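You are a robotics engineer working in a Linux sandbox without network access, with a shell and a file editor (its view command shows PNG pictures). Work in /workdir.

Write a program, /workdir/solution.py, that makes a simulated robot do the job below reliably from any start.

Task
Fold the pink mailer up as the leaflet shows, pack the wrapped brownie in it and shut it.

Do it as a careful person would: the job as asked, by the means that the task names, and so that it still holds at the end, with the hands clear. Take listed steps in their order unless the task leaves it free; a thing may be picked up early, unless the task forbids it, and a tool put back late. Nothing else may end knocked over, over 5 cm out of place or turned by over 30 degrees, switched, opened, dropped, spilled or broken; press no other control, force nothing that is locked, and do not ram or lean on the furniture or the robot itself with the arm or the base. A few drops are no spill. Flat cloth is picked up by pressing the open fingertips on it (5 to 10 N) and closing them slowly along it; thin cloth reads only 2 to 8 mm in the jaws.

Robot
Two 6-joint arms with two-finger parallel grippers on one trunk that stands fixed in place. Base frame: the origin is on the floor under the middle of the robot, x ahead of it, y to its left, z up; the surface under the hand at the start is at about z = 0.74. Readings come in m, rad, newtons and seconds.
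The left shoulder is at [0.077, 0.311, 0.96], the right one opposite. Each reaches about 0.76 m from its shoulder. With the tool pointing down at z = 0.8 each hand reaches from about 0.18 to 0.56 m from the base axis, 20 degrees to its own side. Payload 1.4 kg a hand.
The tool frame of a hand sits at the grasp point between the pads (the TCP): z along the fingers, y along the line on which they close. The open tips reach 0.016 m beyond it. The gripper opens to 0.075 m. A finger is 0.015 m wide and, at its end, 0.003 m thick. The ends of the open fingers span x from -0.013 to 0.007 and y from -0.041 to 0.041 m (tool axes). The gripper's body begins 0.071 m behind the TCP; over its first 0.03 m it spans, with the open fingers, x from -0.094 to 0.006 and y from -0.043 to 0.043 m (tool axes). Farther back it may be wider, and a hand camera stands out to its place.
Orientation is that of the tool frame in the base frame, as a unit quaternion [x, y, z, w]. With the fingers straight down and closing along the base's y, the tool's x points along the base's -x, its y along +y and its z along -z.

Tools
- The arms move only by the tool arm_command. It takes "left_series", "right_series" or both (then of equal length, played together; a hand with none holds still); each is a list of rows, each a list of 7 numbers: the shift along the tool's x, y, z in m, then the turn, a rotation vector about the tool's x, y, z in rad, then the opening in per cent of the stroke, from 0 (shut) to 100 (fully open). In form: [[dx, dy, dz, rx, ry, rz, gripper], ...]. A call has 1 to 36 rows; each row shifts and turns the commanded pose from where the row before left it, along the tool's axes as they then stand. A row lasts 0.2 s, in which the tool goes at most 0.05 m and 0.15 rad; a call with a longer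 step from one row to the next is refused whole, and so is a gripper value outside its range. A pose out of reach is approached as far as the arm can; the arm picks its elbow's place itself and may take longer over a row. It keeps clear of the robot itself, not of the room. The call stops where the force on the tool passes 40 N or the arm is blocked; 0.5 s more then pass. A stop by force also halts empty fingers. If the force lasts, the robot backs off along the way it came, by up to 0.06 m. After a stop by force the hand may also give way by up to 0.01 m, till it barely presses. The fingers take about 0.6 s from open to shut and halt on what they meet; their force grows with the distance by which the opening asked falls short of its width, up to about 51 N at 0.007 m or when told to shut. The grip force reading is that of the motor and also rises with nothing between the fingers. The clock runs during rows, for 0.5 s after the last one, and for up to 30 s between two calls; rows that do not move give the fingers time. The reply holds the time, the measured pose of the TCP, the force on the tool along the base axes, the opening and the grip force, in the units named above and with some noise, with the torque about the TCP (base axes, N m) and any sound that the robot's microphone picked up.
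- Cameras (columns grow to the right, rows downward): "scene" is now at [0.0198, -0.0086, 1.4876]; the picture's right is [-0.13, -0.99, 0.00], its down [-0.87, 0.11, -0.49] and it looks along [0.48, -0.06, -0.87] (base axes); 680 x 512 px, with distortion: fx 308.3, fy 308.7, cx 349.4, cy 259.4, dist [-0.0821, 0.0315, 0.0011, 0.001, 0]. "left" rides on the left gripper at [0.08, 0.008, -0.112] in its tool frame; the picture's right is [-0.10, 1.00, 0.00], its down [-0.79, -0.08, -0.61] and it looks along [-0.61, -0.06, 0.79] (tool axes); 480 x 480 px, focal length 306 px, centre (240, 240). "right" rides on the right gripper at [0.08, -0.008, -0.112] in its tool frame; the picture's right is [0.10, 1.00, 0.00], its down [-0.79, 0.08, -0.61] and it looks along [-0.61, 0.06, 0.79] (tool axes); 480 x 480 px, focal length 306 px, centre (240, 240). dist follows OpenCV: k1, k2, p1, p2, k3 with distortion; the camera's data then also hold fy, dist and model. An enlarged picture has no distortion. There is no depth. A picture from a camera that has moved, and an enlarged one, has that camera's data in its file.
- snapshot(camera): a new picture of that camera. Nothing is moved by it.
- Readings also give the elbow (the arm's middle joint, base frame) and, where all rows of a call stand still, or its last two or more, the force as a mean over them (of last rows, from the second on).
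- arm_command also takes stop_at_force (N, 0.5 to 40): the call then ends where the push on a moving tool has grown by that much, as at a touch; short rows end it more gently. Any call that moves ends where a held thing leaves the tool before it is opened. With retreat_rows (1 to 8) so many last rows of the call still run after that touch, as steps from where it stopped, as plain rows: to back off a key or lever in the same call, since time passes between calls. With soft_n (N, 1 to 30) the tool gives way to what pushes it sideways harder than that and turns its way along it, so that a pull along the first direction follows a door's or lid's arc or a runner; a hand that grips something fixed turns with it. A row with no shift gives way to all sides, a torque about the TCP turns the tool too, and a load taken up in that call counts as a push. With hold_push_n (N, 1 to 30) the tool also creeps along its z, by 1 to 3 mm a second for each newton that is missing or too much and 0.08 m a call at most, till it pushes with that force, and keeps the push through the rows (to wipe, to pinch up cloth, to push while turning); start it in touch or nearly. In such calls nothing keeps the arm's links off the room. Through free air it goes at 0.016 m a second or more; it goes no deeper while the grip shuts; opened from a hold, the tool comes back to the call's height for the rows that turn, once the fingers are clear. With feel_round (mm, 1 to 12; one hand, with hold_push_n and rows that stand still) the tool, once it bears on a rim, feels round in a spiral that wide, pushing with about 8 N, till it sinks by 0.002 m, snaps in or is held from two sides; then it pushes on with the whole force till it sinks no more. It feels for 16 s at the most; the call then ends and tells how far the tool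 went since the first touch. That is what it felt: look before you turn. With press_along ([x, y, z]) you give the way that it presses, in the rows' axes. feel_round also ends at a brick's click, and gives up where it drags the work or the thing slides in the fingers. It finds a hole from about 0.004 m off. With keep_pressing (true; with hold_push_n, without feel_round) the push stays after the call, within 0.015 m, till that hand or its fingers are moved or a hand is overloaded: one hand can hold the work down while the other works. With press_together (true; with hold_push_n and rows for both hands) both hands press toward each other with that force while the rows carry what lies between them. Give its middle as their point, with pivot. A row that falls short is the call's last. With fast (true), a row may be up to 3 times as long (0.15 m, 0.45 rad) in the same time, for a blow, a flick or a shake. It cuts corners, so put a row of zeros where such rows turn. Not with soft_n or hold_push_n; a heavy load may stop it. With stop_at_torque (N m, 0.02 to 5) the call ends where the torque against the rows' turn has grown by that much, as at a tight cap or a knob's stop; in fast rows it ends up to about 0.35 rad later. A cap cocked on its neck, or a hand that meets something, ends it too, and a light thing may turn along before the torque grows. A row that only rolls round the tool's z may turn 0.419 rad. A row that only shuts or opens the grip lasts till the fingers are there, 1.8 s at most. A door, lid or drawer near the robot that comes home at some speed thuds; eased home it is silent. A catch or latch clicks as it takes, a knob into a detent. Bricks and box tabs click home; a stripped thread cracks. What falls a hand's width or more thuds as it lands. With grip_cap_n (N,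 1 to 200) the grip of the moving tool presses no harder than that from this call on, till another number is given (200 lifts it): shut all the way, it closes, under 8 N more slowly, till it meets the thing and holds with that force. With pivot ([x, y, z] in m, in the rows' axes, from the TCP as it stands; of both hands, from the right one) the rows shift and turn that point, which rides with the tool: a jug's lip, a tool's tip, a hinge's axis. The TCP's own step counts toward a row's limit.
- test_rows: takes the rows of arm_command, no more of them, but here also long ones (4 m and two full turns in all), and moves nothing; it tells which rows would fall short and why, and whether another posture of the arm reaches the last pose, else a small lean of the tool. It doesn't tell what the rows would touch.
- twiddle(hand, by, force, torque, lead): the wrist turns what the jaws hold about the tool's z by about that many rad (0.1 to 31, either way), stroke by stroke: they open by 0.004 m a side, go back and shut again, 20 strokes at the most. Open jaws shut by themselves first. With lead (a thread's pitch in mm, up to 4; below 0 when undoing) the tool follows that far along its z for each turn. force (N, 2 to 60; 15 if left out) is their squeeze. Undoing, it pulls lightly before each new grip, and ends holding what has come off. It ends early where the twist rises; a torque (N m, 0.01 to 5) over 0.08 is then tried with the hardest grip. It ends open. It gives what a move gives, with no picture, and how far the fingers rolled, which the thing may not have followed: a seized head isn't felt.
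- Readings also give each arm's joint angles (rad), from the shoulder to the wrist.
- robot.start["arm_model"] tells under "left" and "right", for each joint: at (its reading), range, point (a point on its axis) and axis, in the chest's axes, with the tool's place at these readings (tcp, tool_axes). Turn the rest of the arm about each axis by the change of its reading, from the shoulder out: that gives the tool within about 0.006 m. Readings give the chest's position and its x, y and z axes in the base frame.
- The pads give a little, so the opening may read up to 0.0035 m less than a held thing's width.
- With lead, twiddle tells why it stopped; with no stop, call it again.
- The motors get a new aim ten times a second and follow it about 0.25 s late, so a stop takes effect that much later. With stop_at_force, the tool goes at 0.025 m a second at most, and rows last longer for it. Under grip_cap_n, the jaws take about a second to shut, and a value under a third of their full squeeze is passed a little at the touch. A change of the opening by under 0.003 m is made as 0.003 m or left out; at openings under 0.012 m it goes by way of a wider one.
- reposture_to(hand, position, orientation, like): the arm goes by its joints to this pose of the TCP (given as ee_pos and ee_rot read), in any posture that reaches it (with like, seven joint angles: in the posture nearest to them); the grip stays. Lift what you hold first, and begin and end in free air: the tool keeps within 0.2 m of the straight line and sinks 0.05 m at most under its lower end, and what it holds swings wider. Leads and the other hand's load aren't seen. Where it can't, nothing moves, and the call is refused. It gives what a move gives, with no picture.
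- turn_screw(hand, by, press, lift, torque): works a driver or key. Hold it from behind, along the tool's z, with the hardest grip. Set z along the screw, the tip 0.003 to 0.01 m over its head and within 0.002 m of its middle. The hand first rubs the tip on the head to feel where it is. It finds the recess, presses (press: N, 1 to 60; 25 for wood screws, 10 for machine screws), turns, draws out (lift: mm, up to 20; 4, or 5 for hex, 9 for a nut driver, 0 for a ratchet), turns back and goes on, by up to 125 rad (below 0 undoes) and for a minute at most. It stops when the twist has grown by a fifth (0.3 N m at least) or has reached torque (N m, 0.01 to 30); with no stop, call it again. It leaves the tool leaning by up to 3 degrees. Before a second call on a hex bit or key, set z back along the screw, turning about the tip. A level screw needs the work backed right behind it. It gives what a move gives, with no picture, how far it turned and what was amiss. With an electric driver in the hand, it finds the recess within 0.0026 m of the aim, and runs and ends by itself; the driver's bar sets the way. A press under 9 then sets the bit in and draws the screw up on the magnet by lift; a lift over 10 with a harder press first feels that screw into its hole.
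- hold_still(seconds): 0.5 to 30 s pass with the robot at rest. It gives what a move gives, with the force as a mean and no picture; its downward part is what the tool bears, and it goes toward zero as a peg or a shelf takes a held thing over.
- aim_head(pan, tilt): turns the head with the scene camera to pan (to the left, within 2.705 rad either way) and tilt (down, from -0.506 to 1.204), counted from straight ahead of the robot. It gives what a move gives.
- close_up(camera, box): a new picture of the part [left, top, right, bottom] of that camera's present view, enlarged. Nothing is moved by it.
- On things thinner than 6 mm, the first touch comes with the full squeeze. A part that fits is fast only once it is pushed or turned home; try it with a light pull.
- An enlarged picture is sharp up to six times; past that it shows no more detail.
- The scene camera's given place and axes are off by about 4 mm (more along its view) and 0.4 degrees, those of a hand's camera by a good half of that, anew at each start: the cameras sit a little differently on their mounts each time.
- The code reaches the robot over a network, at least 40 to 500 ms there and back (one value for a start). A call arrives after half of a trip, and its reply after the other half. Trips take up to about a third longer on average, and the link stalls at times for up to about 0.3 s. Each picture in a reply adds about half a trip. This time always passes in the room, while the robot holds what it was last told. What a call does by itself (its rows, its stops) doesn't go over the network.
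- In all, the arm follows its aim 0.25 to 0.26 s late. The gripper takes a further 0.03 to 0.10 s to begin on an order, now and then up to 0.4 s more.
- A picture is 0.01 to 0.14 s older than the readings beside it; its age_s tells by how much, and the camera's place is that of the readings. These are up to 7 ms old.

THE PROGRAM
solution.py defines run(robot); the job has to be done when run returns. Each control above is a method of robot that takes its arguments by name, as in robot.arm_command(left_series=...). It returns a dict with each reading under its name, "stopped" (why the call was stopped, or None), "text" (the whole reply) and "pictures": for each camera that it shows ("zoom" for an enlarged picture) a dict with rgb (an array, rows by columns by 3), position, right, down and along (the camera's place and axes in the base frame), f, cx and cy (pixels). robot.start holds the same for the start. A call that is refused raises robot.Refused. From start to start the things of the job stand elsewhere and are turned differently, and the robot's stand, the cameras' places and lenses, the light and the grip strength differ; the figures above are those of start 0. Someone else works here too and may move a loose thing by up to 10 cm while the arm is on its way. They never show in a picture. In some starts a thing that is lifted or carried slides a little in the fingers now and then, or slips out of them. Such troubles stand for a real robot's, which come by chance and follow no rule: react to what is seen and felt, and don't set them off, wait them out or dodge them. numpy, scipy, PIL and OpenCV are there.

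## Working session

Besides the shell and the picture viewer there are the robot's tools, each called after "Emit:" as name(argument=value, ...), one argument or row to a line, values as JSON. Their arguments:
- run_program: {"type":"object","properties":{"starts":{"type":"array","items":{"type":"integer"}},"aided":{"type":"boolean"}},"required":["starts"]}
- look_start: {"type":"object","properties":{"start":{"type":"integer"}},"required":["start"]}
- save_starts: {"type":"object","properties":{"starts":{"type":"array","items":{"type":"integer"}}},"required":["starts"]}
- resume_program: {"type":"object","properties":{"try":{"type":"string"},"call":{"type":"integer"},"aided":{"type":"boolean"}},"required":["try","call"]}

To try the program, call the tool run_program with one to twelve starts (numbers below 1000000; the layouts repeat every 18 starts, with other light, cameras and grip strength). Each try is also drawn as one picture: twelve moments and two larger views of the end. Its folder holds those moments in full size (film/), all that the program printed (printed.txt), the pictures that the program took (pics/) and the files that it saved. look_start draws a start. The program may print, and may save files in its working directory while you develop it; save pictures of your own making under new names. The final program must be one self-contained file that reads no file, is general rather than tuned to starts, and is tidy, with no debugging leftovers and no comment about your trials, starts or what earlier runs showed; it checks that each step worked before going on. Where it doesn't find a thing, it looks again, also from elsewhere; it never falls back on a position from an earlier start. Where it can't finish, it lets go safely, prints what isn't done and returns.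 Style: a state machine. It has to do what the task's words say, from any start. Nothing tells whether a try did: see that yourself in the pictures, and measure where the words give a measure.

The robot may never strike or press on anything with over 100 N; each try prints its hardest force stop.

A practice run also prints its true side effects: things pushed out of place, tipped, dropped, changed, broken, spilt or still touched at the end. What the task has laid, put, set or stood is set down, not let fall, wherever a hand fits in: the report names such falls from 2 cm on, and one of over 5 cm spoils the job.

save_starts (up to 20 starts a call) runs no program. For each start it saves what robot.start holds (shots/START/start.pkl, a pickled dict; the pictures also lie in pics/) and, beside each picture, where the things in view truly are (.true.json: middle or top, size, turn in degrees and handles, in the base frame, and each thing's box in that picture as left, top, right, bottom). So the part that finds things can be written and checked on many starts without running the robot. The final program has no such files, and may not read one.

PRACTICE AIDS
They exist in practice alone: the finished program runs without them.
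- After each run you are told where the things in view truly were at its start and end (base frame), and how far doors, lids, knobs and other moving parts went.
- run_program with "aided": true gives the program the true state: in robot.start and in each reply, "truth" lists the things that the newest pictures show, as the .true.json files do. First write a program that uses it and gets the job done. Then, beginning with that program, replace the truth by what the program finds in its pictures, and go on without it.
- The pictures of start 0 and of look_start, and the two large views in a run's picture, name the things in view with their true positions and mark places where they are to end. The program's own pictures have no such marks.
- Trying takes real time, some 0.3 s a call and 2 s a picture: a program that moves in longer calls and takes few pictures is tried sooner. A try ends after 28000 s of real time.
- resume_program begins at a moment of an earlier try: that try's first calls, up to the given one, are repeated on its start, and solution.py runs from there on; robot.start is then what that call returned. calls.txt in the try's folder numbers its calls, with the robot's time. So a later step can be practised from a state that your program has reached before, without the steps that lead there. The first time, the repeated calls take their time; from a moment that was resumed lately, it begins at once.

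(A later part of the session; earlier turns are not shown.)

```bash
cd /workdir && ls -la . src dev && wc -l src/*
```

```text
.:
total 140
drwxr-xr-x 12 agent agent  4096 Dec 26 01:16 .
drwxr-xr-x 22 root  root   4096 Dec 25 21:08 ..
drwxr-xr-x  2 agent agent  4096 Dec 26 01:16 __pycache__
drwxr-xr-x  3 agent agent  4096 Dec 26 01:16 dev
drwxr-xr-x  3 agent agent  4096 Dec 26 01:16 old
drwxr-xr-x  2 agent agent  4096 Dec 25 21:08 pics
drwxr-xr-x 54 agent agent  4096 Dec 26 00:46 runs
drwxr-xr-x 20 agent agent  4096 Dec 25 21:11 shots
-rw-r--r--  1 agent agent 85006 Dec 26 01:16 solution.py
drwxr-xr-x  2 agent agent  4096 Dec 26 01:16 src
drwxr-xr-x  3 agent agent  4096 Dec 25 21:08 start0
drwxr-xr-x  2 agent agent  4096 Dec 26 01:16 state
drwxr-xr-x  2 agent agent  4096 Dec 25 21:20 view

dev:
total 29856
drwxr-xr-x  3 agent agent     4096 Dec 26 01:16 .
drwxr-xr-x 12 agent agent     4096 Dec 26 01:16 ..
drwxr-xr-x  2 agent agent     4096 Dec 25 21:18 __pycache__
-rw-r--r--  1 agent agent 30461290 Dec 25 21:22 cal0.pkl
-rw-r--r--  1 agent agent     1004 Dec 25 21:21 cal0.py
-rw-r--r--  1 agent agent     2983 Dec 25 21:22 cal1.py
-rw-r--r--  1 agent agent     5522 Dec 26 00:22 chk.py
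-rw-r--r--  1 agent agent     3674 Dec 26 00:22 dry.py
-rw-r--r--  1 agent agent      518 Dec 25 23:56 film.py
-rw-r--r--  1 agent agent      772 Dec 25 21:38 fr.py
-rw-r--r--  1 agent agent     2433 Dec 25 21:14 geo.py
-rw-r--r--  1 agent agent     6441 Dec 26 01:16 hook.py
-rw-r--r--  1 agent agent     1002 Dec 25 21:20 ident.py
-rw-r--r--  1 agent agent     2094 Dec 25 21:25 ident2.py
-rw-r--r--  1 agent agent     2351 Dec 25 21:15 kin.py
-rw-r--r--  1 agent agent      475 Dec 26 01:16 lib.py
-rw-r--r--  1 agent agent     1542 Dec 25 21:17 lib0.py
-rwxr-xr-x  1 agent agent      254 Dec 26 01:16 mk.sh
-rw-r--r--  1 agent agent      306 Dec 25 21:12 mont.py
-rw-r--r--  1 agent agent     2032 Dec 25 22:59 opt.py
-rw-r--r--  1 agent agent      541 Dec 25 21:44 show.py
-rw-r--r--  1 agent agent     1562 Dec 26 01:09 t.py
-rw-r--r--  1 agent agent     1575 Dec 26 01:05 t2.py
-rw-r--r--  1 agent agent     1514 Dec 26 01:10 t3.py
-rw-r--r--  1 agent agent     1276 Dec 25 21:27 tips.py
-rw-r--r--  1 agent agent     3168 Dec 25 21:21 vis0.py

src:
total 100
drwxr-xr-x  2 agent agent  4096 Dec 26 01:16 .
drwxr-xr-x 12 agent agent  4096 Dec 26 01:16 ..
-rw-r--r--  1 agent agent  1462 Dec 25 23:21 a_base.py
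-rw-r--r--  1 agent agent 13893 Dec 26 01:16 b_arm.py
-rw-r--r--  1 agent agent  5701 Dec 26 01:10 c_see.py
-rw-r--r--  1 agent agent 18068 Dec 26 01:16 d_mailer.py
-rw-r--r--  1 agent agent 20951 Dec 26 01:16 e_job.py
-rw-r--r--  1 agent agent 18481 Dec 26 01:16 f_states.py
   78 src/a_base.py
  281 src/b_arm.py
  113 src/c_see.py
  358 src/d_mailer.py
  366 src/e_job.py
  355 src/f_states.py
 1551 total
```

```bash
cd /workdir && cat src/a_base.py src/b_arm.py
```

```text
import itertools
import re

import cv2
import numpy as np
from scipy.optimize import least_squares
from scipy.spatial.transform import Rotation

MM = 0.001
DEG = np.pi / 180
X, Y, Z = np.eye(3)


class Trouble(Exception):
    """A step cannot be finished."""


# ---------------------------------------------------------------- geometry

def unit(v):
    v = np.asarray(v, float)
    return v / np.linalg.norm(v)


def rot(v):
    return cv2.Rodrigues(np.asarray(v, float))[0]


def rotvec(R):
    return Rotation.from_matrix(R).as_rotvec()


def pose(p=(0, 0, 0), R=None):
    T = np.eye(4)
    T[:3, 3] = p
    if R is not None:
        T[:3, :3] = R
    return T


def pose6(x):
    return pose(x[:3], rot(x[3:]))


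def inv(T):
    return pose(-T[:3, :3].T @ T[:3, 3], T[:3, :3].T)


def apply(T, p):
    return np.asarray(p, float) @ T[:3, :3].T + T[:3, 3]


def shifted(T, d):
    return pose(T[:3, 3] + d, T[:3, :3])


def turn_about(point, v):
    R = rot(v)
    return pose(point - R @ point, R)


def gap6(A, B):
    """Shift and turn that lead from pose A to pose B."""
    return np.r_[B[:3, 3] - A[:3, 3], rotvec(B[:3, :3] @ A[:3, :3].T)]


def blend(A, B, t):
    d = gap6(A, B) * t
    return pose(A[:3, 3] + d[:3], rot(d[3:]) @ A[:3, :3])


def facing(z, x):
    """Rotation with the fingers along z and the camera's side towards x."""
    z = unit(z)
    x = unit(np.asarray(x, float) - z * np.dot(x, z))
    return np.c_[x, np.cross(z, x), z]


# -------------------------------------------------------------------- arms

JOINTS = [0, 1, 3, 4, 5, 6]
STIFFNESS = np.array([80, 80, 80, 10, 10, 10.0])      # N m / rad
DRAG = [[0.009, 0.006, 0.017, 0.017, 0.020, 0.016],   # rad that friction holds a joint back, moving up
        [0.004, 0.013, 0.019, 0.022, 0.019, 0.013]]   # and down
OPEN = 75                                             # mm between the fingers
TIP = np.array([0.0, 0.0, 0.016])                     # middle of the fingers' ends, from the TCP
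TIP_CORNERS = np.array([(0.0045, y, 0.0157) for y in (-0.0397, 0.0397)])   # what its camera sees of an open hand's ends
# The hand's corners that stand out farthest, from the fingertips: its camera, its jaws' rail and its wrist.
HAND = np.array([(0.102, y, z) for y in (-0.02, 0.02) for z in (-0.122, -0.158)]
                + [(x, y, -0.095) for x in (0.006, -0.094) for y in (-0.046, 0.046)] + [(-0.01, 0, -0.2)])
TRUNK_FRONT, TRUNK_TOP = 0.15, 0.90                   # the plate that the shoulders stand on
# Expected size of each calibration term: base, joint zeros, camera mount, gear play, sag.
CALIBRATION_SPREAD = np.r_[[0.01] * 3, [0.02] * 3, [0.06] * 6, [0.004] * 3, [0.01] * 3, [0.002] * 6, [0.1] * 6]


class Chain:
    """The arm's kinematics as the motors know them."""

    def __init__(self, model, chest):
        self.at = np.array(model["at"])[JOINTS]
        self.low, self.high = np.array(model["range"])[JOINTS].T
        self.point = np.array(model["point"])[JOINTS] + chest
        self.axis = np.array([unit(model["axis"][j]) for j in JOINTS])
        axes = Rotation.from_matrix(np.array(model["tool_axes"]).T).as_matrix()
        self.tool = pose(np.array(model["tcp"]) + chest, axes)

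    def forward(self, q):
        """Tool pose, joint axes and joint points."""
        R, t = np.eye(3), np.zeros(3)
        axes, points = np.empty((6, 3)), np.empty((6, 3))
        for j in range(6):
            axes[j], points[j] = R @ self.axis[j], R @ self.point[j] + t
            R = R @ rot(self.axis[j] * (q[j] - self.at[j]))
            t = points[j] - R @ self.point[j]
        return pose(t, R) @ self.tool, axes, points

    def jacobian(self, q, at=(0, 0, 0)):
        T, axes, points = self.forward(q)
        return np.vstack([np.cross(axes, apply(T, at) - points).T, axes.T])

    def weight_torque(self, q):
        T, axes, points = self.forward(q)
        moment = np.cross(apply(T, [-0.04, 0, -0.12]) - points, -8 * Z)
        moment[:3] += np.cross((points[2] + points[3]) / 2 - points[:3], -15 * Z)
        moment[:2] += np.cross((points[2] - points[1]) / 2, -15 * Z)
        return (axes * moment).sum(1)


class Arm:
    """One arm: where its fingertips truly are, and what to command to get them somewhere."""

    def __init__(self, name, start):
        self.name = name
        self.side = 1 if name == "right" else -1
        self.chain = Chain(start["arm_model"][name], start["chest position"])
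        self.aim = self.read_pose(start)
        self.mount = inv(self.aim) @ Picture(start["pictures"][name]).pose
        self.grip = OPEN
        self.way = np.zeros(6)                        # the way each joint last moved
        self.push = np.zeros(3)
        self.adrift = False
        self.known = 0                                # pictures that its calibration rests on
        self.drag = np.array(DRAG)
        self.terms = np.zeros(len(CALIBRATION_SPREAD))
        self.tip_from_camera = inv(self.mount) @ pose(TIP)
        self.update(start)
        self.goal = self.tip

    def read_pose(self, reply):
        return pose(reply[self.name + "_ee_pos"], Rotation.from_quat(reply[self.name + "_ee_rot"]).as_matrix())

    def refine(self, q, T, trust):
        """Joint angles near q that agree with the tool pose T."""
        weight = np.array([1, 1, 1, 0.15, 0.15, 0.15]) * trust
        A = self.chain.jacobian(q) * weight[:, None]
        self.q = q + np.linalg.solve(A.T @ A + np.eye(6), A.T @ (gap6(self.chain.forward(q)[0], T) * weight))

    def learn(self):
        """After a move through free air, correct the friction of the joints that moved."""
        short = (self.planned - self.q) * self.way
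        for j in np.nonzero((self.travel > 0.015) & (np.abs(short) < 0.02))[0]:
            self.drag[int(self.way[j] < 0), j] += 0.2 * (short[j] - 0.001)

    def update(self, reply):
        self.refine(np.array(reply[self.name + "_joint angles"])[JOINTS], self.read_pose(reply), 3)
        self.gap = reply[self.name + "_finger_gap"] / MM

    def camera_at(self, q, way, terms=None):
        t = self.terms if terms is None else terms
        sag = t[24:30] * self.chain.weight_torque(q) / STIFFNESS
        T = self.chain.forward(q + t[6:12] + (t[18:24] - 0.0025) * way + sag)[0]
        base = shifted(turn_about(self.chain.point[0], t[3:6]), t[:3])
        return base @ T @ pose6(t[12:18]) @ self.mount

    def tip_at(self, q, way):
        return self.camera_at(q, way) @ self.tip_from_camera

    @property
    def camera(self):
        return self.camera_at(self.q, self.way)

    @property
    def tip(self):
        return self.tip_at(self.q, self.way)

    def solve(self, T, q=None):
        """Joint readings that put the fingertips at T, or None if T is out of reach."""
        q = self.chain.at if q is None else q
        weight = np.array([1, 1, 1, 0.2, 0.2, 0.2])
        for _ in range(50):
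            miss = gap6(self.tip_at(q, 0), T) * weight
            if np.abs(miss).max() < 5e-5:
                return q
            A = self.chain.jacobian(q, TIP) * weight[:, None]
            step = np.linalg.solve(A.T @ A + 1e-5 * np.eye(6), A.T @ miss)
            q = np.clip(q + step * min(1, 0.4 / np.abs(step).max()), self.chain.low + 0.06, self.chain.high - 0.06)
        return None

    def reaches(self, T):
        corners = apply(T, HAND)
        clear = (corners[:, 0] > TRUNK_FRONT + 0.015) | (corners[:, 2] > TRUNK_TOP + 0.02)
        return clear.all() and self.solve(T) is not None

    def stiffness(self, direction):
        """Newtons that it takes to push the fingertips a metre that way."""
        return 1 / ((self.chain.jacobian(self.q, TIP)[:3].T @ direction) ** 2 / STIFFNESS).sum()

    def friction(self, q, way):
        """How far the command has to lead each joint to keep it moving that way."""
        lead = np.where(way > 0, self.drag[0], self.drag[1])
        lead[1] += 0.0023 * abs(self.chain.weight_torque(q)[1])
        return lead * way

    def plan(self, steps):
        """Motor aims and grips, row by row, for a list of Steps."""
        rows, way = [], self.way
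        reached = turned = q = self.planned if self.push.any() else self.q
        T, push = self.goal, self.push
        for step in steps:
            end = T if step.pose is None else step.pose
            grip = self.grip if step.grip is None else step.grip
            d = gap6(T, end)
            n = max(step.rows, int(np.ceil(max(np.linalg.norm(d[:3]), 0.17 * np.linalg.norm(d[3:])) / (step.pace * MM))))
            for k in range(1, n + 1):
                q = self.solve(blend(T, end, k / n), q)
                if q is None:
                    raise Trouble(f"the {self.name} hand cannot reach {np.round(end[:3, 3], 3)}")
                need = q - (self.terms[18:24] - 0.0025) * way - reached
                moving = np.abs(need) > 0.002
                new_way = np.where(moving, np.sign(need), way)
                if k == 1 and (new_way != way).any():
                    rows.append((self.motor_aim(reached, new_way, push), self.grip))
                turned, way = np.where(new_way != way, reached, turned), new_way
                reached = np.where(moving, q - (self.terms[18:24] - 0.0025) * way, reached)
                force = push + (step.push - push) * k / n
                rows.append((self.motor_aim(reached, way, force), self.grip + (grip - self.grip) * k / n))
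            T, push, self.grip = end, step.push, grip
        self.goal, self.push, self.way = T, push, way
        self.planned, self.travel = reached, np.abs(reached - turned)
        return rows

    def motor_aim(self, q, way, force):
        lean = self.chain.jacobian(q, TIP)[:3].T @ force / STIFFNESS
        return self.chain.forward(np.clip(q + self.friction(q, way) + lean, self.chain.low, self.chain.high))[0]

    def calibrate(self, views):
        """Fit the arm's errors to (joints, ways, true camera pose) triples; returns the usual miss that is left."""
        weight = np.r_[[1 / 0.0006] * 3, [1 / 0.003] * 3]

        def misses(x):
            gaps = [gap6(self.camera_at(q, way, x * CALIBRATION_SPREAD), T) * weight for q, way, T in views]
            return np.r_[np.concatenate(gaps), x]

        fit = least_squares(misses, self.terms / CALIBRATION_SPREAD, loss="soft_l1", f_scale=2, max_nfev=15)
        self.terms = fit.x * CALIBRATION_SPREAD
        self.goal = self.tip
        return np.median(np.linalg.norm((fit.fun[:6 * len(views)].reshape(-1, 6) / weight)[:, :3], axis=1))

    def find_tips(self, picture, ends):
        """Place the fingertips by the pixels at which the hand's camera has seen the end of each."""
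        if all(ends):
            seen = np.array([np.median(pixels, 0) for pixels in ends])
            fit = least_squares(lambda x: (picture.pixels(apply(inv(self.mount), TIP_CORNERS + x)) - seen).ravel(), np.zeros(3))
            self.tip_from_camera = inv(self.mount) @ pose(TIP + fit.x)
            self.goal = self.tip


class Step:
    """A straight piece of a hand's path: end pose, mm a row, opening in mm, and force to bear on the work."""

    def __init__(self, pose=None, pace=20, grip=None, push=(0, 0, 0), rows=1):
        self.pose, self.pace, self.grip, self.push, self.rows = pose, pace, grip, np.array(push, float), rows


class Hands:
    """Both arms behind the robot's arm_command."""

    def __init__(self, robot):
        self.robot = robot
        self.left, self.right = Arm("left", robot.start), Arm("right", robot.start)
        self.both = (self.left, self.right)
        self.reply = robot.start
        self.clicks = 0

    def take(self, reply):
        self.reply = reply
        self.clicks += sum(line.count("click") for line in reply["text"].splitlines() if line.startswith("heard"))
        for arm in self.both:
            arm.update(reply)

    def move(self, paths):
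        """Play {arm: [Step, ...]} together."""
        plans = {arm: arm.plan(steps) for arm, steps in paths.items()}
        count = max(map(len, plans.values()))
        todo = [{arm: rows[min(k, len(rows) - 1)] for arm, rows in plans.items()} for k in range(count)]
        while todo:
            series, source = {arm.name + "_series": [] for arm in todo[0]}, []
            for k, ends in enumerate(todo):
                gaps = [gap6(arm.aim, T) for arm, (T, _) in ends.items()]
                parts = 1 + int(max(max(np.linalg.norm(d[:3]) / 0.049, np.linalg.norm(d[3:]) / 0.148) for d in gaps))
                if len(source) + parts > 36:
                    break
                source += [k] * parts
                for (arm, (T, grip)), left_over in itertools.product(ends.items(), range(parts, 0, -1)):
                    aim = blend(arm.aim, T, 1 / left_over)
                    step, arm.aim = inv(arm.aim) @ aim, aim
                    row = np.r_[step[:3, 3], rotvec(step[:3, :3]), np.clip(100 * grip / OPEN, 0, 100)]
                    series[arm.name + "_series"].append(row.tolist())
            self.take(self.robot.arm_command(**series))
            stop = self.reply["stopped"]
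            if stop:
                holding = {arm: (arm.aim, arm.grip) for arm in self.both if arm not in plans and arm.push.any()}
                self.lose_aims()
                if "left the tool" not in stop:
                    raise Trouble("the arms were " + stop)
                row = source[int(re.search(r"row (\d+)", stop)[1]) - 1]
                todo = [{**ends, **holding} for ends in todo[min(row + 1, len(todo) - 1):]]
                continue
            if "out of reach" in self.reply["text"]:
                raise Trouble("a pose was out of reach")
            todo = todo[source[-1] + 1:]

    def grip(self, arm, opening, force=200):
        """Work the fingers alone, to this opening or till they press with this force."""
        arm.grip = opening
        rows = [[0, 0, 0, 0, 0, 0, 100 * opening / OPEN]] * (3 if force > 50 else 6)
        self.take(self.robot.arm_command(**{arm.name + "_series": rows}, grip_cap_n=force))
        if self.reply["stopped"]:
            self.lose_aims()

    def lose_aims(self):
        """A stop sets both arms' aims to about where they stand."""
        for arm in self.both:
            arm.aim, arm.adrift = arm.read_pose(self.reply), True

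    def anchor(self, arm):
        """In free air, tell the arm its aim outright, which a stop may have shifted."""
        self.take(self.robot.reposture_to(hand=arm.name, position=arm.aim[:3, 3].tolist(), like=self.reply[arm.name + "_joint angles"],
                                          orientation=Rotation.from_matrix(arm.aim[:3, :3]).as_quat().tolist()))
        arm.adrift = False

    def glide(self, paths):
        """Move through free air, come to rest, and learn from where the arms end."""
        for arm in paths:
            if arm.adrift:
                self.anchor(arm)
        self.move({arm: steps + [Step(push=steps[-1].push, rows=2)] for arm, steps in paths.items()})
        for arm in paths:
            arm.learn()

    def place(self, paths, within=0.001):
        """Glide, then correct until the fingertips are where they should be."""
        self.glide(paths)
        for _ in range(3):
            off = [arm for arm in paths if np.linalg.norm(arm.tip[:3, 3] - arm.goal[:3, 3]) > within]
            if off:
                self.move({arm: [Step(rows=2)] for arm in off})
```

```bash
cd /workdir && cat src/c_see.py src/d_mailer.py
```

```text
# ---------------------------------------------------------------- pictures

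TABLE_Z = 0.74
# The part of a hand camera's picture that its own open gripper hides.
GRIPPER = [(0, 290), (145, 175), (175, 175), (170, 325), (298, 335), (298, 175), (335, 175), (480, 300), (480, 480), (0, 480)]


class Picture:
    """A picture with its camera's lens and pose, and what its colours tell."""

    def __init__(self, data, gripper=False):
        self.rgb = np.ascontiguousarray(data["rgb"])
        axes = Rotation.from_matrix(np.c_[data["right"], data["down"], data["along"]]).as_matrix()
        self.pose = pose(data["position"], axes)
        self.f = np.array([data["f"], data.get("fy", data["f"])])
        self.centre = np.array([data["cx"], data["cy"]]) - 0.5
        self.dist = np.array(data["dist"]) if "dist" in data else None

        log = np.log(cv2.GaussianBlur(self.rgb.astype(np.float32), (0, 0), 0.8) + 12)
        level, red, blue = log.mean(2), log[..., 0] - log[..., 1], log[..., 2] - log[..., 1]
        grey = (red < 0.14) & (level >= np.percentile(level, 85) - 0.5)
        if grey.sum() > 500:
            red, blue = red - np.median(red[grey]), blue - np.median(blue[grey])
        self.level = level - np.median(level[grey] if grey.sum() > 500 else level)
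        self.red, self.blue = red, blue
        self.card = np.clip(red / 0.27, 0, 1) * np.clip((blue + 0.1) / 0.06, 0, 1)
        self.brown = np.clip(red / 0.2, 0, 1) * np.clip((-blue - 0.03) / 0.08, 0, 1)
        self.rosy = np.exp(level) * (np.exp(red) - 1) * np.clip((blue + 0.16) / 0.06, 0, 1)
        dark = ((self.level < -0.42) & (self.card < 0.5)).astype(np.uint8)
        self.free = 1 - cv2.dilate(cv2.erode(dark, np.ones((7, 7))), np.ones((13, 13)))   # not hidden by an arm
        if gripper:
            self.free = cv2.fillPoly(np.ones_like(dark), [np.array(GRIPPER)], 0)

    def pixels(self, d):
        """Where points given in the camera's axes fall."""
        xy = d[..., :2] / np.maximum(d[..., 2:], 1e-3)
        if self.dist is not None:
            k1, k2, p1, p2, k3 = self.dist
            x, y = xy[..., 0], xy[..., 1]
            r = np.minimum(x * x + y * y, 3)
            g = 1 + r * (k1 + r * (k2 + r * k3))
            xy = np.stack([x * g + 2 * p1 * x * y + p2 * (r + 2 * x * x),
                           y * g + p1 * (r + 2 * y * y) + 2 * p2 * x * y], -1)
        return xy * self.f + self.centre

    def project(self, points):
        return self.pixels(apply(inv(self.pose), points))

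    def rays(self, pixels):
        """Directions, in the camera's axes, of the pixels of a picture without distortion."""
        return np.c_[(pixels - self.centre) / self.f, np.ones(len(pixels))].astype(np.float32)


class Plan:
    """A square of a level plane as a picture shows it from above: columns along x, rows along y."""

    def __init__(self, picture, middle, half, scale, z=TABLE_Z):
        self.eye, self.scale, self.z = picture.pose[:3, 3], scale, z
        self.corner = np.asarray(middle, float)[:2] - half
        self.size = 2 * int(half / scale) + 1
        gx, gy = np.meshgrid(*(self.corner[:, None] + scale * np.arange(self.size)))
        self.source = picture.project(np.stack([gx, gy, np.full(gx.shape, z)], -1)).astype(np.float32)

    def show(self, image):
        return cv2.remap(image, self.source, None, cv2.INTER_LINEAR)

    def cells(self, points):
        """Where the camera sees these points on the plane."""
        d = points - self.eye
        return (self.eye[:2] + d[..., :2] * (self.z - self.eye[2]) / d[..., 2:] - self.corner) / self.scale

    def paint(self, shapes):
        """Mask of what these convex shapes, given by their corners in the room, cover."""
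        image = np.zeros((self.size, self.size), np.float32)
        for corners in shapes:
            cv2.fillConvexPoly(image, cv2.convexHull(np.int32(self.cells(corners) * 16)), 1, shift=4)
        return image

    def match(self, image, pattern, mask):
        """The best correlation of the image with the pattern within the mask, and the shift that gives it."""
        x, y, w, h = cv2.boundingRect(np.uint8(mask))
        weight, pattern = mask[y:y + h, x:x + w] / mask.sum(), pattern[y:y + h, x:x + w]
        pattern = pattern - (pattern * weight).sum()
        mean, square, cross = (cv2.matchTemplate(a, b, cv2.TM_CCORR) for a, b in ((image, weight), (image ** 2, weight), (image, pattern * weight)))
        _, value, _, at = cv2.minMaxLoc(cross / np.sqrt((square - mean ** 2 + 0.02) * (pattern ** 2 * weight).sum()))
        return value, (np.array(at) - (x, y)) * self.scale


def on_table(x):
    return pose([x[0], x[1], TABLE_Z], rot(Z * x[2]))


def finger_end(picture, near):
    """Pixel of the end of the dark finger that points up near the given pixel, or None."""
    x0, y0 = int(near[0]) - 22, int(near[1]) - 28
    level = picture.rgb[y0:y0 + 64, x0:x0 + 44].max(2).astype(np.float32)
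    dark = np.percentile(level[-12:], 10)
    _, labels, stats, _ = cv2.connectedComponentsWithStats((level < dark + 30).astype(np.uint8))
    k = 1 + np.argmax(stats[1:, 4] * (stats[1:, 1] + stats[1:, 3] == len(level)))
    top = stats[k, 1]
    col = int(np.nonzero(labels[top] == k)[0].mean())
    if not (5 <= top < 56 and 8 <= col <= 35):
        return None
    patch = level[top - 4:top + 5, col - 7:col + 8]
    behind = np.median(patch[:2])
    if patch[:2].std() > 8 or behind < dark + 70:
        return None
    cover = np.clip((behind - patch) / (behind - dark), 0, 1)
    cover[cover < 0.12] = 0
    middle = (cover[4:7] * np.arange(15)).sum() / cover[4:7].sum()
    return np.array([x0 + col - 7 + middle, y0 + top + 4.5 - cover[:, 5:10].sum(0).max()])


# -------------------------------------------------------------- the mailer
# Its frame: origin on the table under the middle of the floor, x to the right, y to the lid.

CARD = 0.003


def _panels():
    """name: (parent, point on the crease, axis that folds it up, outline), all in mm on the flat blank."""
    def whole(half):
        return half + [(-u, v) for u, v in half[::-1]]

    def flip(outline, su, sv):
        return [(su * u, sv * v) for u, v in outline][::su * sv]

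    panels = {
        "floor": (None, (0, 0), X, whole([(85.2, -56.5), (88.3, -56.5), (88.3, 56.5), (85.2, 56.5)])),
        "front": ("floor", (0, -56.5), -X, whole([(3.7, -104.6), (7.4, -107.1), (10.4, -114.5), (85.2, -114.5), (85.2, -56.5)])),
        "back": ("floor", (0, 56.5), X, whole([(85.2, 56.5), (85.2, 114.5), (77.2, 114.5)])),
        "lid": ("back", (0, 114.5), X, whole([(77.2, 114.5), (77.2, 116.5), (77.2, 217.3), (77.2, 223.8), (72.2, 223.8)])),
        "tuck": ("lid", (0, 223.8), X, whole([(72.2, 223.8), (72.2, 256), (70.7, 263.6), (66.4, 270.1), (60, 274.5), (52, 276)])),
    }
    ear = [(85.2, 59.6), (134, 59.6), (137.4, 63.2), (137.4, 96.4), (112.6, 110.4), (85.2, 112.5)]
    wing = [(77.2, 116.5), (84.6, 117.6), (92, 121.2), (98.6, 126.8), (112.6, 143), (126, 163.5), (126, 200.4), (77.2, 217.3)]
    outer = [(88.3, -56.5), (93, -57.8), (146.3, -57.8), (146.3, -53.6), (146.3, 53.6), (146.3, 57.8), (93, 57.8), (88.3, 56.5)]
    top = [(146.3, -53.6), (153, -53.4), (153, 53.4), (146.3, 53.6)]
    inner = [(153, -53.4), (209, -51.2), (209, -40), (212, -39), (212, -20), (209, -19),
             (209, 19), (212, 20), (212, 39), (209, 40), (209, 51.2), (153, 53.4)]
    for side, s in (("right", 1), ("left", -1)):
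        panels[side + " front ear"] = ("front", (85.2 * s, 0), -Y * s, flip(ear, s, -1))
        panels[side + " back ear"] = ("back", (85.2 * s, 0), -Y * s, flip(ear, s, 1))
        panels[side + " wing"] = ("lid", (77 * s, 0), -Y * s, flip(wing, s, 1))
        panels[side + " outer"] = ("floor", (88.3 * s, 0), -Y * s, flip(outer, s, 1))
        panels[side + " top"] = (side + " outer", (146.3 * s, 0), -Y * s, flip(top, s, 1))
        panels[side + " inner"] = (side + " top", (153 * s, 0), -Y * s, flip(inner, s, 1))
    return panels


PANELS = _panels()
NAMES = list(PANELS)
SLOTS = [[(a, c), (a, d), (b, d), (b, c)] for a, b in ((79.4, 83.8), (-83.8, -79.4)) for c, d in ((17.8, 41.6), (-41.6, -17.8))]


def fold(angles):
    """Each panel's move from the flat blank, in the mailer's frame, for {name: degrees}."""
    moves = {None: np.eye(4)}
    for name, (parent, (u, v), axis, _) in PANELS.items():
        moves[name] = moves[parent] @ turn_about(np.array([u * MM, v * MM, CARD / 2]), axis * angles.get(name, 0) * DEG)
    return moves


def panels_at(place, angles):
    """The moves of all panels as one array, for a mailer whose frame is at place."""
    moves = fold(angles)
    return place @ np.array([moves[name] for name in NAMES])


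def outlines(place, angles):
    return [apply(T, np.c_[PANELS[name][3], np.full(len(PANELS[name][3]), 1.5)] * MM)
            for name, T in zip(NAMES, panels_at(place, angles))]


def _shapes():
    """A map of each panel at 0.25 mm (0 none, 1 near a crease, 2 near a cut), and points along its rim."""
    def draw(outline, holes, corner, size):
        mask = np.zeros(size[::-1], np.uint8)
        for corners, value in [(outline, 1)] + [(hole, 0) for hole in holes]:
            cv2.fillPoly(mask, [np.int32((np.array(corners) - corner) * 64)], value, shift=4)
        return mask

    maps, rim = [], []
    for k, (name, (*_, outline)) in enumerate(PANELS.items()):
        holes = SLOTS if name == "floor" else []
        corner = np.min(outline, 0) - 2
        size = np.int32((np.max(outline, 0) + 2 - corner) * 4)
        joined = [n for n in NAMES if PANELS[n][0] == name or PANELS[name][0] == n]
        others = sum(draw(PANELS[n][3], [], corner, size) for n in joined)
        own = draw(outline, holes, corner, size)
        to_cut = cv2.distanceTransform(np.uint8(own + others > 0), cv2.DIST_L2, 3)
        to_rim = cv2.distanceTransform(own, cv2.DIST_L2, 3)
        maps.append((corner * MM, own * np.uint8(1 + (to_cut <= to_rim + 2))))
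        for corners in map(np.array, [outline] + holes):
            for a, b in zip(corners, np.roll(corners, -1, 0)):
                count = int(np.linalg.norm(b - a) / 4)
                rim += [[k, *(a + t * (b - a)) * MM, w, *unit(b - a), 0]
                        for t in (np.arange(count) + 0.5) / max(count, 1) for w in (0, CARD)]
    rim = np.array(rim)
    return maps, rim[:, 0].astype(int), rim[:, 1:4], rim[:, 4:]


MAPS, RIM_PANEL, RIM, RIM_WAY = _shapes()


def cast(panels, rays, which=range(len(NAMES)), behind=None):
    """Depth and colour (1 face, 0.25 cut edge, 0 none) that rays meet, for panels given in the camera's axes."""
    depth, colour = (np.full(len(rays), 9.0), np.zeros(len(rays))) if behind is None else map(np.copy, behind)
    for k in which:
        (corner, cells), T = MAPS[k], inv(panels[k]).astype(np.float32)
        eye, d = T[:3, 3], T[:3, :3] @ rays.T
        for n, w in enumerate(np.linspace(0, CARD, 3)[::-1 if eye[2] > 0 else 1]):
            t = np.float32(w - eye[2]) / (d[2] + 1e-9)
            col, row = (eye[:2, None] + t * d[:2] - corner[:, None]) * 4000 + 0.5
            near = np.nonzero((t > 0) & (t < depth) & (col >= 0) & (row >= 0) & (col < cells.shape[1]) & (row < cells.shape[0]))[0]
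            kind = cells[row[near].astype(int), col[near].astype(int)]
            hit, kind = near[kind > 0], kind[kind > 0]
            depth[hit], colour[hit] = t[hit], np.where((kind == 2) & (n > 0), 0.25, 1)
    return depth, colour


def fit_edges(picture, layout, x, spread, reach, skip=()):
    """Fit x so that the card's edges fall on the picture's; layout(x) gives the panels in the camera's axes.

    Returns x, the count of edge points that were met, and the count of those in view.
    """
    start, x, prior = np.array(x, float), np.array(x, float), np.asarray(spread, float) ** -2.0

    def project(panels, k, points):
        return picture.pixels(np.einsum("nij,nj->ni", panels[k, :3, :3], points) + panels[k, :3, 3])

    for far in reach:
        panels = layout(x)
        at = project(panels, RIM_PANEL, RIM)
        along = project(panels, RIM_PANEL, RIM + 1e-4 * RIM_WAY) - at
        across = along[:, ::-1] * [1, -1] / (np.linalg.norm(along, axis=1)[:, None] + 1e-12)
        fall = cast(panels, picture.rays(at - 1.2 * across))[1] - cast(panels, picture.rays(at + 1.2 * across))[1]
        inside = ((at > 4) & (at < np.array(picture.card.shape[::-1]) - 5)).all(1)
        use = np.nonzero((np.abs(fall) > 0.5) & inside & ~np.isin(RIM_PANEL, skip))[0]
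        if len(use) < 20:
            return x, 0, len(use)
        at, out = at[use], across[use] * np.sign(fall[use])[:, None]
        t = np.arange(-far - 2, far + 2.1, 0.5)
        line = (at[:, None] + t[:, None] * out[:, None]).astype(np.float32)
        profile = cv2.remap(picture.card if far > 5 else picture.rosy, line, None, cv2.INTER_LINEAR, borderMode=cv2.BORDER_REPLICATE)
        if far <= 5:
            profile /= profile.max(1, keepdims=True).clip(10)
        free = cv2.remap(picture.free, line, None, cv2.INTER_NEAREST)[:, 2:-2]
        drop = (profile[:, :-4] - profile[:, 4:]) * free
        k = np.clip((drop * np.exp(-0.5 * (t[2:-2] / far) ** 2)).argmax(1), 1, drop.shape[1] - 2)
        a, b, c = (drop[np.arange(len(use)), k + j] for j in (-1, 0, 1))
        offset = t[k + 2] + 0.5 * np.clip(0.5 * (a - c) / np.minimum(a - 2 * b + c, -1e-6), -1, 1)
        in_view = free[:, free.shape[1] // 2] > 0
        seen = in_view & (b > 0.16)
        J = np.stack([((project(layout(x + e), RIM_PANEL[use], RIM[use]) - at) * out).sum(1) / 1e-5 for e in 1e-5 * np.eye(len(x))], 1)
        step = np.zeros(len(x))
        for n in range(8):
            w = seen / (1 + ((offset - J @ step) * (1 + 0.5 * n) / (far + 3)) ** 2) ** 2 / far
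            step = np.linalg.solve((J.T * w) @ J + np.diag(prior), (J.T * w) @ offset + prior * (start - x))
        x += step
    return x, int((seen & (np.abs(offset - J @ step) < 1.6)).sum()), int(in_view.sum())


def carried(name):
    """Numbers of a panel and of all that hang on it."""
    return [NAMES.index(name)] + [k for n in NAMES if PANELS[n][0] == name for k in carried(n)]


class Mailer:
    """Where the mailer lies (x, y, turn) and how far each crease is folded (degrees)."""

    def __init__(self, x, angles=None):
        self.x = np.array(x, float)
        self.angles = {**dict.fromkeys(NAMES[1:], 0.0), **(angles or {})}
        self.met, self.wrong = 0, 1

    @property
    def frame(self):
        return on_table(self.x)

    @property
    def corners(self):
        return np.concatenate(outlines(self.frame, self.angles))

    def __getitem__(self, name):
        return self.angles[name]

    def search(self, picture, turns):
        """Find it anywhere on the table, at one of these turns."""
        plan = Plan(picture, (0.42, 0.05), 0.75, 0.005)
        card, best = plan.show(picture.card), (-1, None)
        for turn in turns:
            inside = plan.paint(outlines(on_table([*self.x[:2], turn]), self.angles))
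            value, shift = plan.match(card, inside, cv2.dilate(inside, np.ones((9, 9))))
            if value > best[0]:
                best = value, np.r_[self.x[:2] + shift, turn]
        self.x = best[1]

    def fit(self, picture, unknown, reach):
        """Fit it to an enlarged picture; the creases named in unknown may stand at any angle."""
        camera = inv(picture.pose)
        rows, cols = np.nonzero(picture.free[::3, ::3])
        rays, card = picture.rays(np.c_[cols, rows] * 3.0), picture.card[rows * 3, cols * 3]

        def refine(names, reach, skip=()):
            def layout(x):
                return panels_at(camera @ on_table(x), {**self.angles, **dict(zip(names, x[3:]))})

            x, met, in_view = fit_edges(picture, layout, np.r_[self.x, [self[n] for n in names]],
                                        [0.02, 0.02, 0.1] + [3] * len(names), reach, skip)
            self.x, self.met = x[:3], met / max(in_view, 60)
            self.angles.update(zip(names, x[3:]))

        unsure = [k for name in unknown for k in carried(name)]
        refine([], reach, unsure)
        for name in unknown:
            moving = carried(name)
            still = cast(panels_at(camera @ self.frame, self.angles), rays, set(range(len(NAMES))) - set(moving))
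            tries = np.arange(-20 if "ear" in name else 0, 121, 2.5 if len(moving) < 4 else 1.5)
            wrong = [((cast(panels_at(camera @ self.frame, {**self.angles, name: t}), rays, moving, still)[1] - card) ** 2).sum()
                     for t in tries]
            self.angles[name] = float(tries[np.argmin(wrong + 0.2 * np.abs(tries - self[name]))])
        refine([n for n in self.angles if n in unknown or abs(self[n]) > 0.5 or n == "lid"], (8, 5, 3, 3))
        colour = cast(panels_at(camera @ self.frame, self.angles), rays)[1]
        self.wrong = ((colour == 1) & (card < 0.3)).sum() / max((colour == 1).sum(), 1)



    def locate_camera(self, picture, shift, turn, reach):
        """The pose from which a picture of the flat blank was truly taken, or None."""
        def camera(x):
            return pose(picture.pose[:3, 3] + x[:3], rot(x[3:]) @ picture.pose[:3, :3])

        panels = panels_at(self.frame, self.angles)
        x, met, in_view = fit_edges(picture, lambda x: inv(camera(x)) @ panels, np.zeros(6), [shift] * 3 + [turn] * 3, reach)
        return camera(x) if met > max(60, 0.7 * in_view) else None


# --------------------------------------------------- the brownie, the table

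BROWNIE = np.array([0.105, 0.052, 0.028])
BAND = 0.042


def block(place, length, width, height):
    """Corners of a block that stands at place."""
    return apply(place, list(itertools.product((-length / 2, length / 2), (-width / 2, width / 2), (0, height))))


def match_brownie(picture, middle, half, scale, turns):
    """Score and place (x, y, turn) of the best match, near middle, for two dark brown ends about a pale band."""
    length, width, height = BROWNIE
    plan = Plan(picture, middle, half, scale, TABLE_Z + height)
    image, best = plan.show(np.clip(picture.level, -0.7, 0.6) - 0.3 * picture.brown), (-1, None)
    for turn in turns:
        place = on_table([*middle[:2], turn])
        body = plan.paint([block(place, *BROWNIE)])
        top, band = (plan.paint([block(place @ pose(Z * height), n, width, 0)]) for n in (length, BAND))
        mask = cv2.dilate(body, np.ones((2 * int(0.008 / scale) + 1,) * 2)) - body * (1 - top)
        value, shift = plan.match(image, 1.5 * band - top, mask)
        if value > best[0]:
            best = value, np.r_[middle[:2] + shift, turn]
    return best


class Table:
    """How far each spot of the table is from its edges and from the other things on it."""

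    def __init__(self, picture, own):
        """own: the shapes of the job's things, which do not count."""
        self.plan = Plan(picture, (0.45, 0), 0.6, 0.003)
        level = self.plan.show(picture.level)
        detail = cv2.GaussianBlur(level, (0, 0), 0.8) - cv2.GaussianBlur(level, (0, 0), 2)      # soft shadows have none
        own = cv2.dilate(self.plan.paint(own), np.ones((7, 7))) > 0
        edges = cv2.morphologyEx(np.uint8(np.abs(detail) > 0.018), cv2.MORPH_CLOSE, np.ones((3, 3))) * ~own
        _, labels, stats, _ = cv2.connectedComponentsWithStats(edges)
        _, labels = cv2.connectedComponents(np.uint8((edges == 0) | (stats[labels, 4] < 150)), connectivity=4)
        self.clear = labels == np.bincount(labels[own]).argmax()

    def room(self, without=()):
        """A function that tells how near points come to anything, these further shapes included."""
        clear = self.clear & (self.plan.paint(without) == 0)
        distance = cv2.distanceTransform(np.uint8(clear), cv2.DIST_L2, 5) * self.plan.scale

        def nearest(points):
            cols, rows = np.clip((points[:, :2] - self.plan.corner) / self.plan.scale + 0.5, 0, self.plan.size - 1).astype(int).T
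            return distance[rows, cols].min()
        return nearest


class Eyes:
    """The scene camera, and what it has shown of the mailer, the brownie and the table."""

    def __init__(self, robot):
        self.robot = robot
        self.fix = np.eye(4)                          # from the camera's given pose to its true one
        self.mailer = Mailer((0.4, 0, 0))
        self.view = self.brownie = self.table = None

    def picture(self, reply, name):
        picture = Picture(reply["pictures"][name])
        picture.pose = self.fix @ picture.pose
        return picture

    def face(self, pan=0.0):
        self.robot.aim_head(pan=pan, tilt=1.12)
        self.snapshot()

    def snapshot(self):
        self.view = self.picture(self.robot.snapshot(camera="scene"), "scene")

    def close_up(self, points, margin):
        """An enlarged picture of these points, with so many of the plain picture's pixels around them."""
        at, size = self.view.project(points), np.array(self.view.card.shape[::-1])
        half = size * min(0.5, ((np.ptp(at, axis=0) / 2 + margin) / size).max())
        middle = np.clip((at.min(0) + at.max(0)) / 2, half, size - half)
        return self.picture(self.robot.close_up(camera="scene", box=np.r_[middle - half, middle + half].tolist()), "zoom")

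    def fit_mailer(self, guess, unknown):
        picture, fits = self.close_up(guess.corners, 14), []
        for reach in ((6,), (24, 16, 10)):
            fits.append(Mailer(guess.x, guess.angles))
            fits[-1].fit(picture, unknown, reach)
            if fits[-1].met > 0.72:
                break
        self.zoom = picture
        return max(fits, key=lambda fit: fit.met)

    def measure(self, expected=None, spread=32):
        """See where the mailer is and how the creases in expected stand; returns how far it has moved."""
        expected, before = expected or {}, self.mailer
        guess = Mailer(before.x, {**before.angles, **expected})
        found = self.fit_mailer(guess, list(expected))
        if found.met < 0.5:
            self.snapshot()
            guess.search(self.view, guess.x[2] + np.arange(-spread, spread + 1, 4) * DEG)
            found = max(found, self.fit_mailer(guess, list(expected)), key=lambda fit: fit.met)
        if found.met < 0.4:
            raise Trouble("the mailer cannot be made out")
        self.mailer = found
        return np.linalg.norm((found.x - before.x) * [1, 1, 0.1])

    def brownie_near(self, x, half=0.1):
        """Look closely for the brownie near x; tells whether it is there."""
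        picture = self.close_up(block(on_table(x), *[2 * half] * 2, 0), 0)
        _, x = match_brownie(picture, x, half, 0.002, np.arange(0, 180, 6) * DEG)
        score, x = match_brownie(picture, x, 0.09, 0.001, x[2] + np.arange(-4.5, 5, 1.5) * DEG)
        self.score = score
        if score > 0.6:
            self.brownie = x
        return score > 0.6

    def find_brownie(self):
        """Look for it all over the table; tells whether it was found."""
        self.snapshot()
        for _ in range(4):
            _, x = match_brownie(self.view, np.array([0.45, -0.05]), 0.5, 0.004, np.arange(0, 180, 10) * DEG)
            if self.brownie_near(x):
                return True
            cv2.circle(self.view.level, np.int32(self.view.project(np.r_[x[:2], TABLE_Z])).tolist(), 25, 0, -1)
        return False

    def true_up(self):
        """Correct the camera's distance and tilt by the flat blank, whose size is known."""
        true = self.mailer.locate_camera(self.zoom, 0.005, 0.005, (5, 3, 3))
        if true is not None:
            self.fix = true @ inv(self.zoom.pose) @ self.fix

    def map_table(self):
        self.snapshot()
        self.table = Table(self.view, outlines(self.mailer.frame, self.mailer.angles) + [block(on_table(self.brownie), *BROWNIE)])
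```

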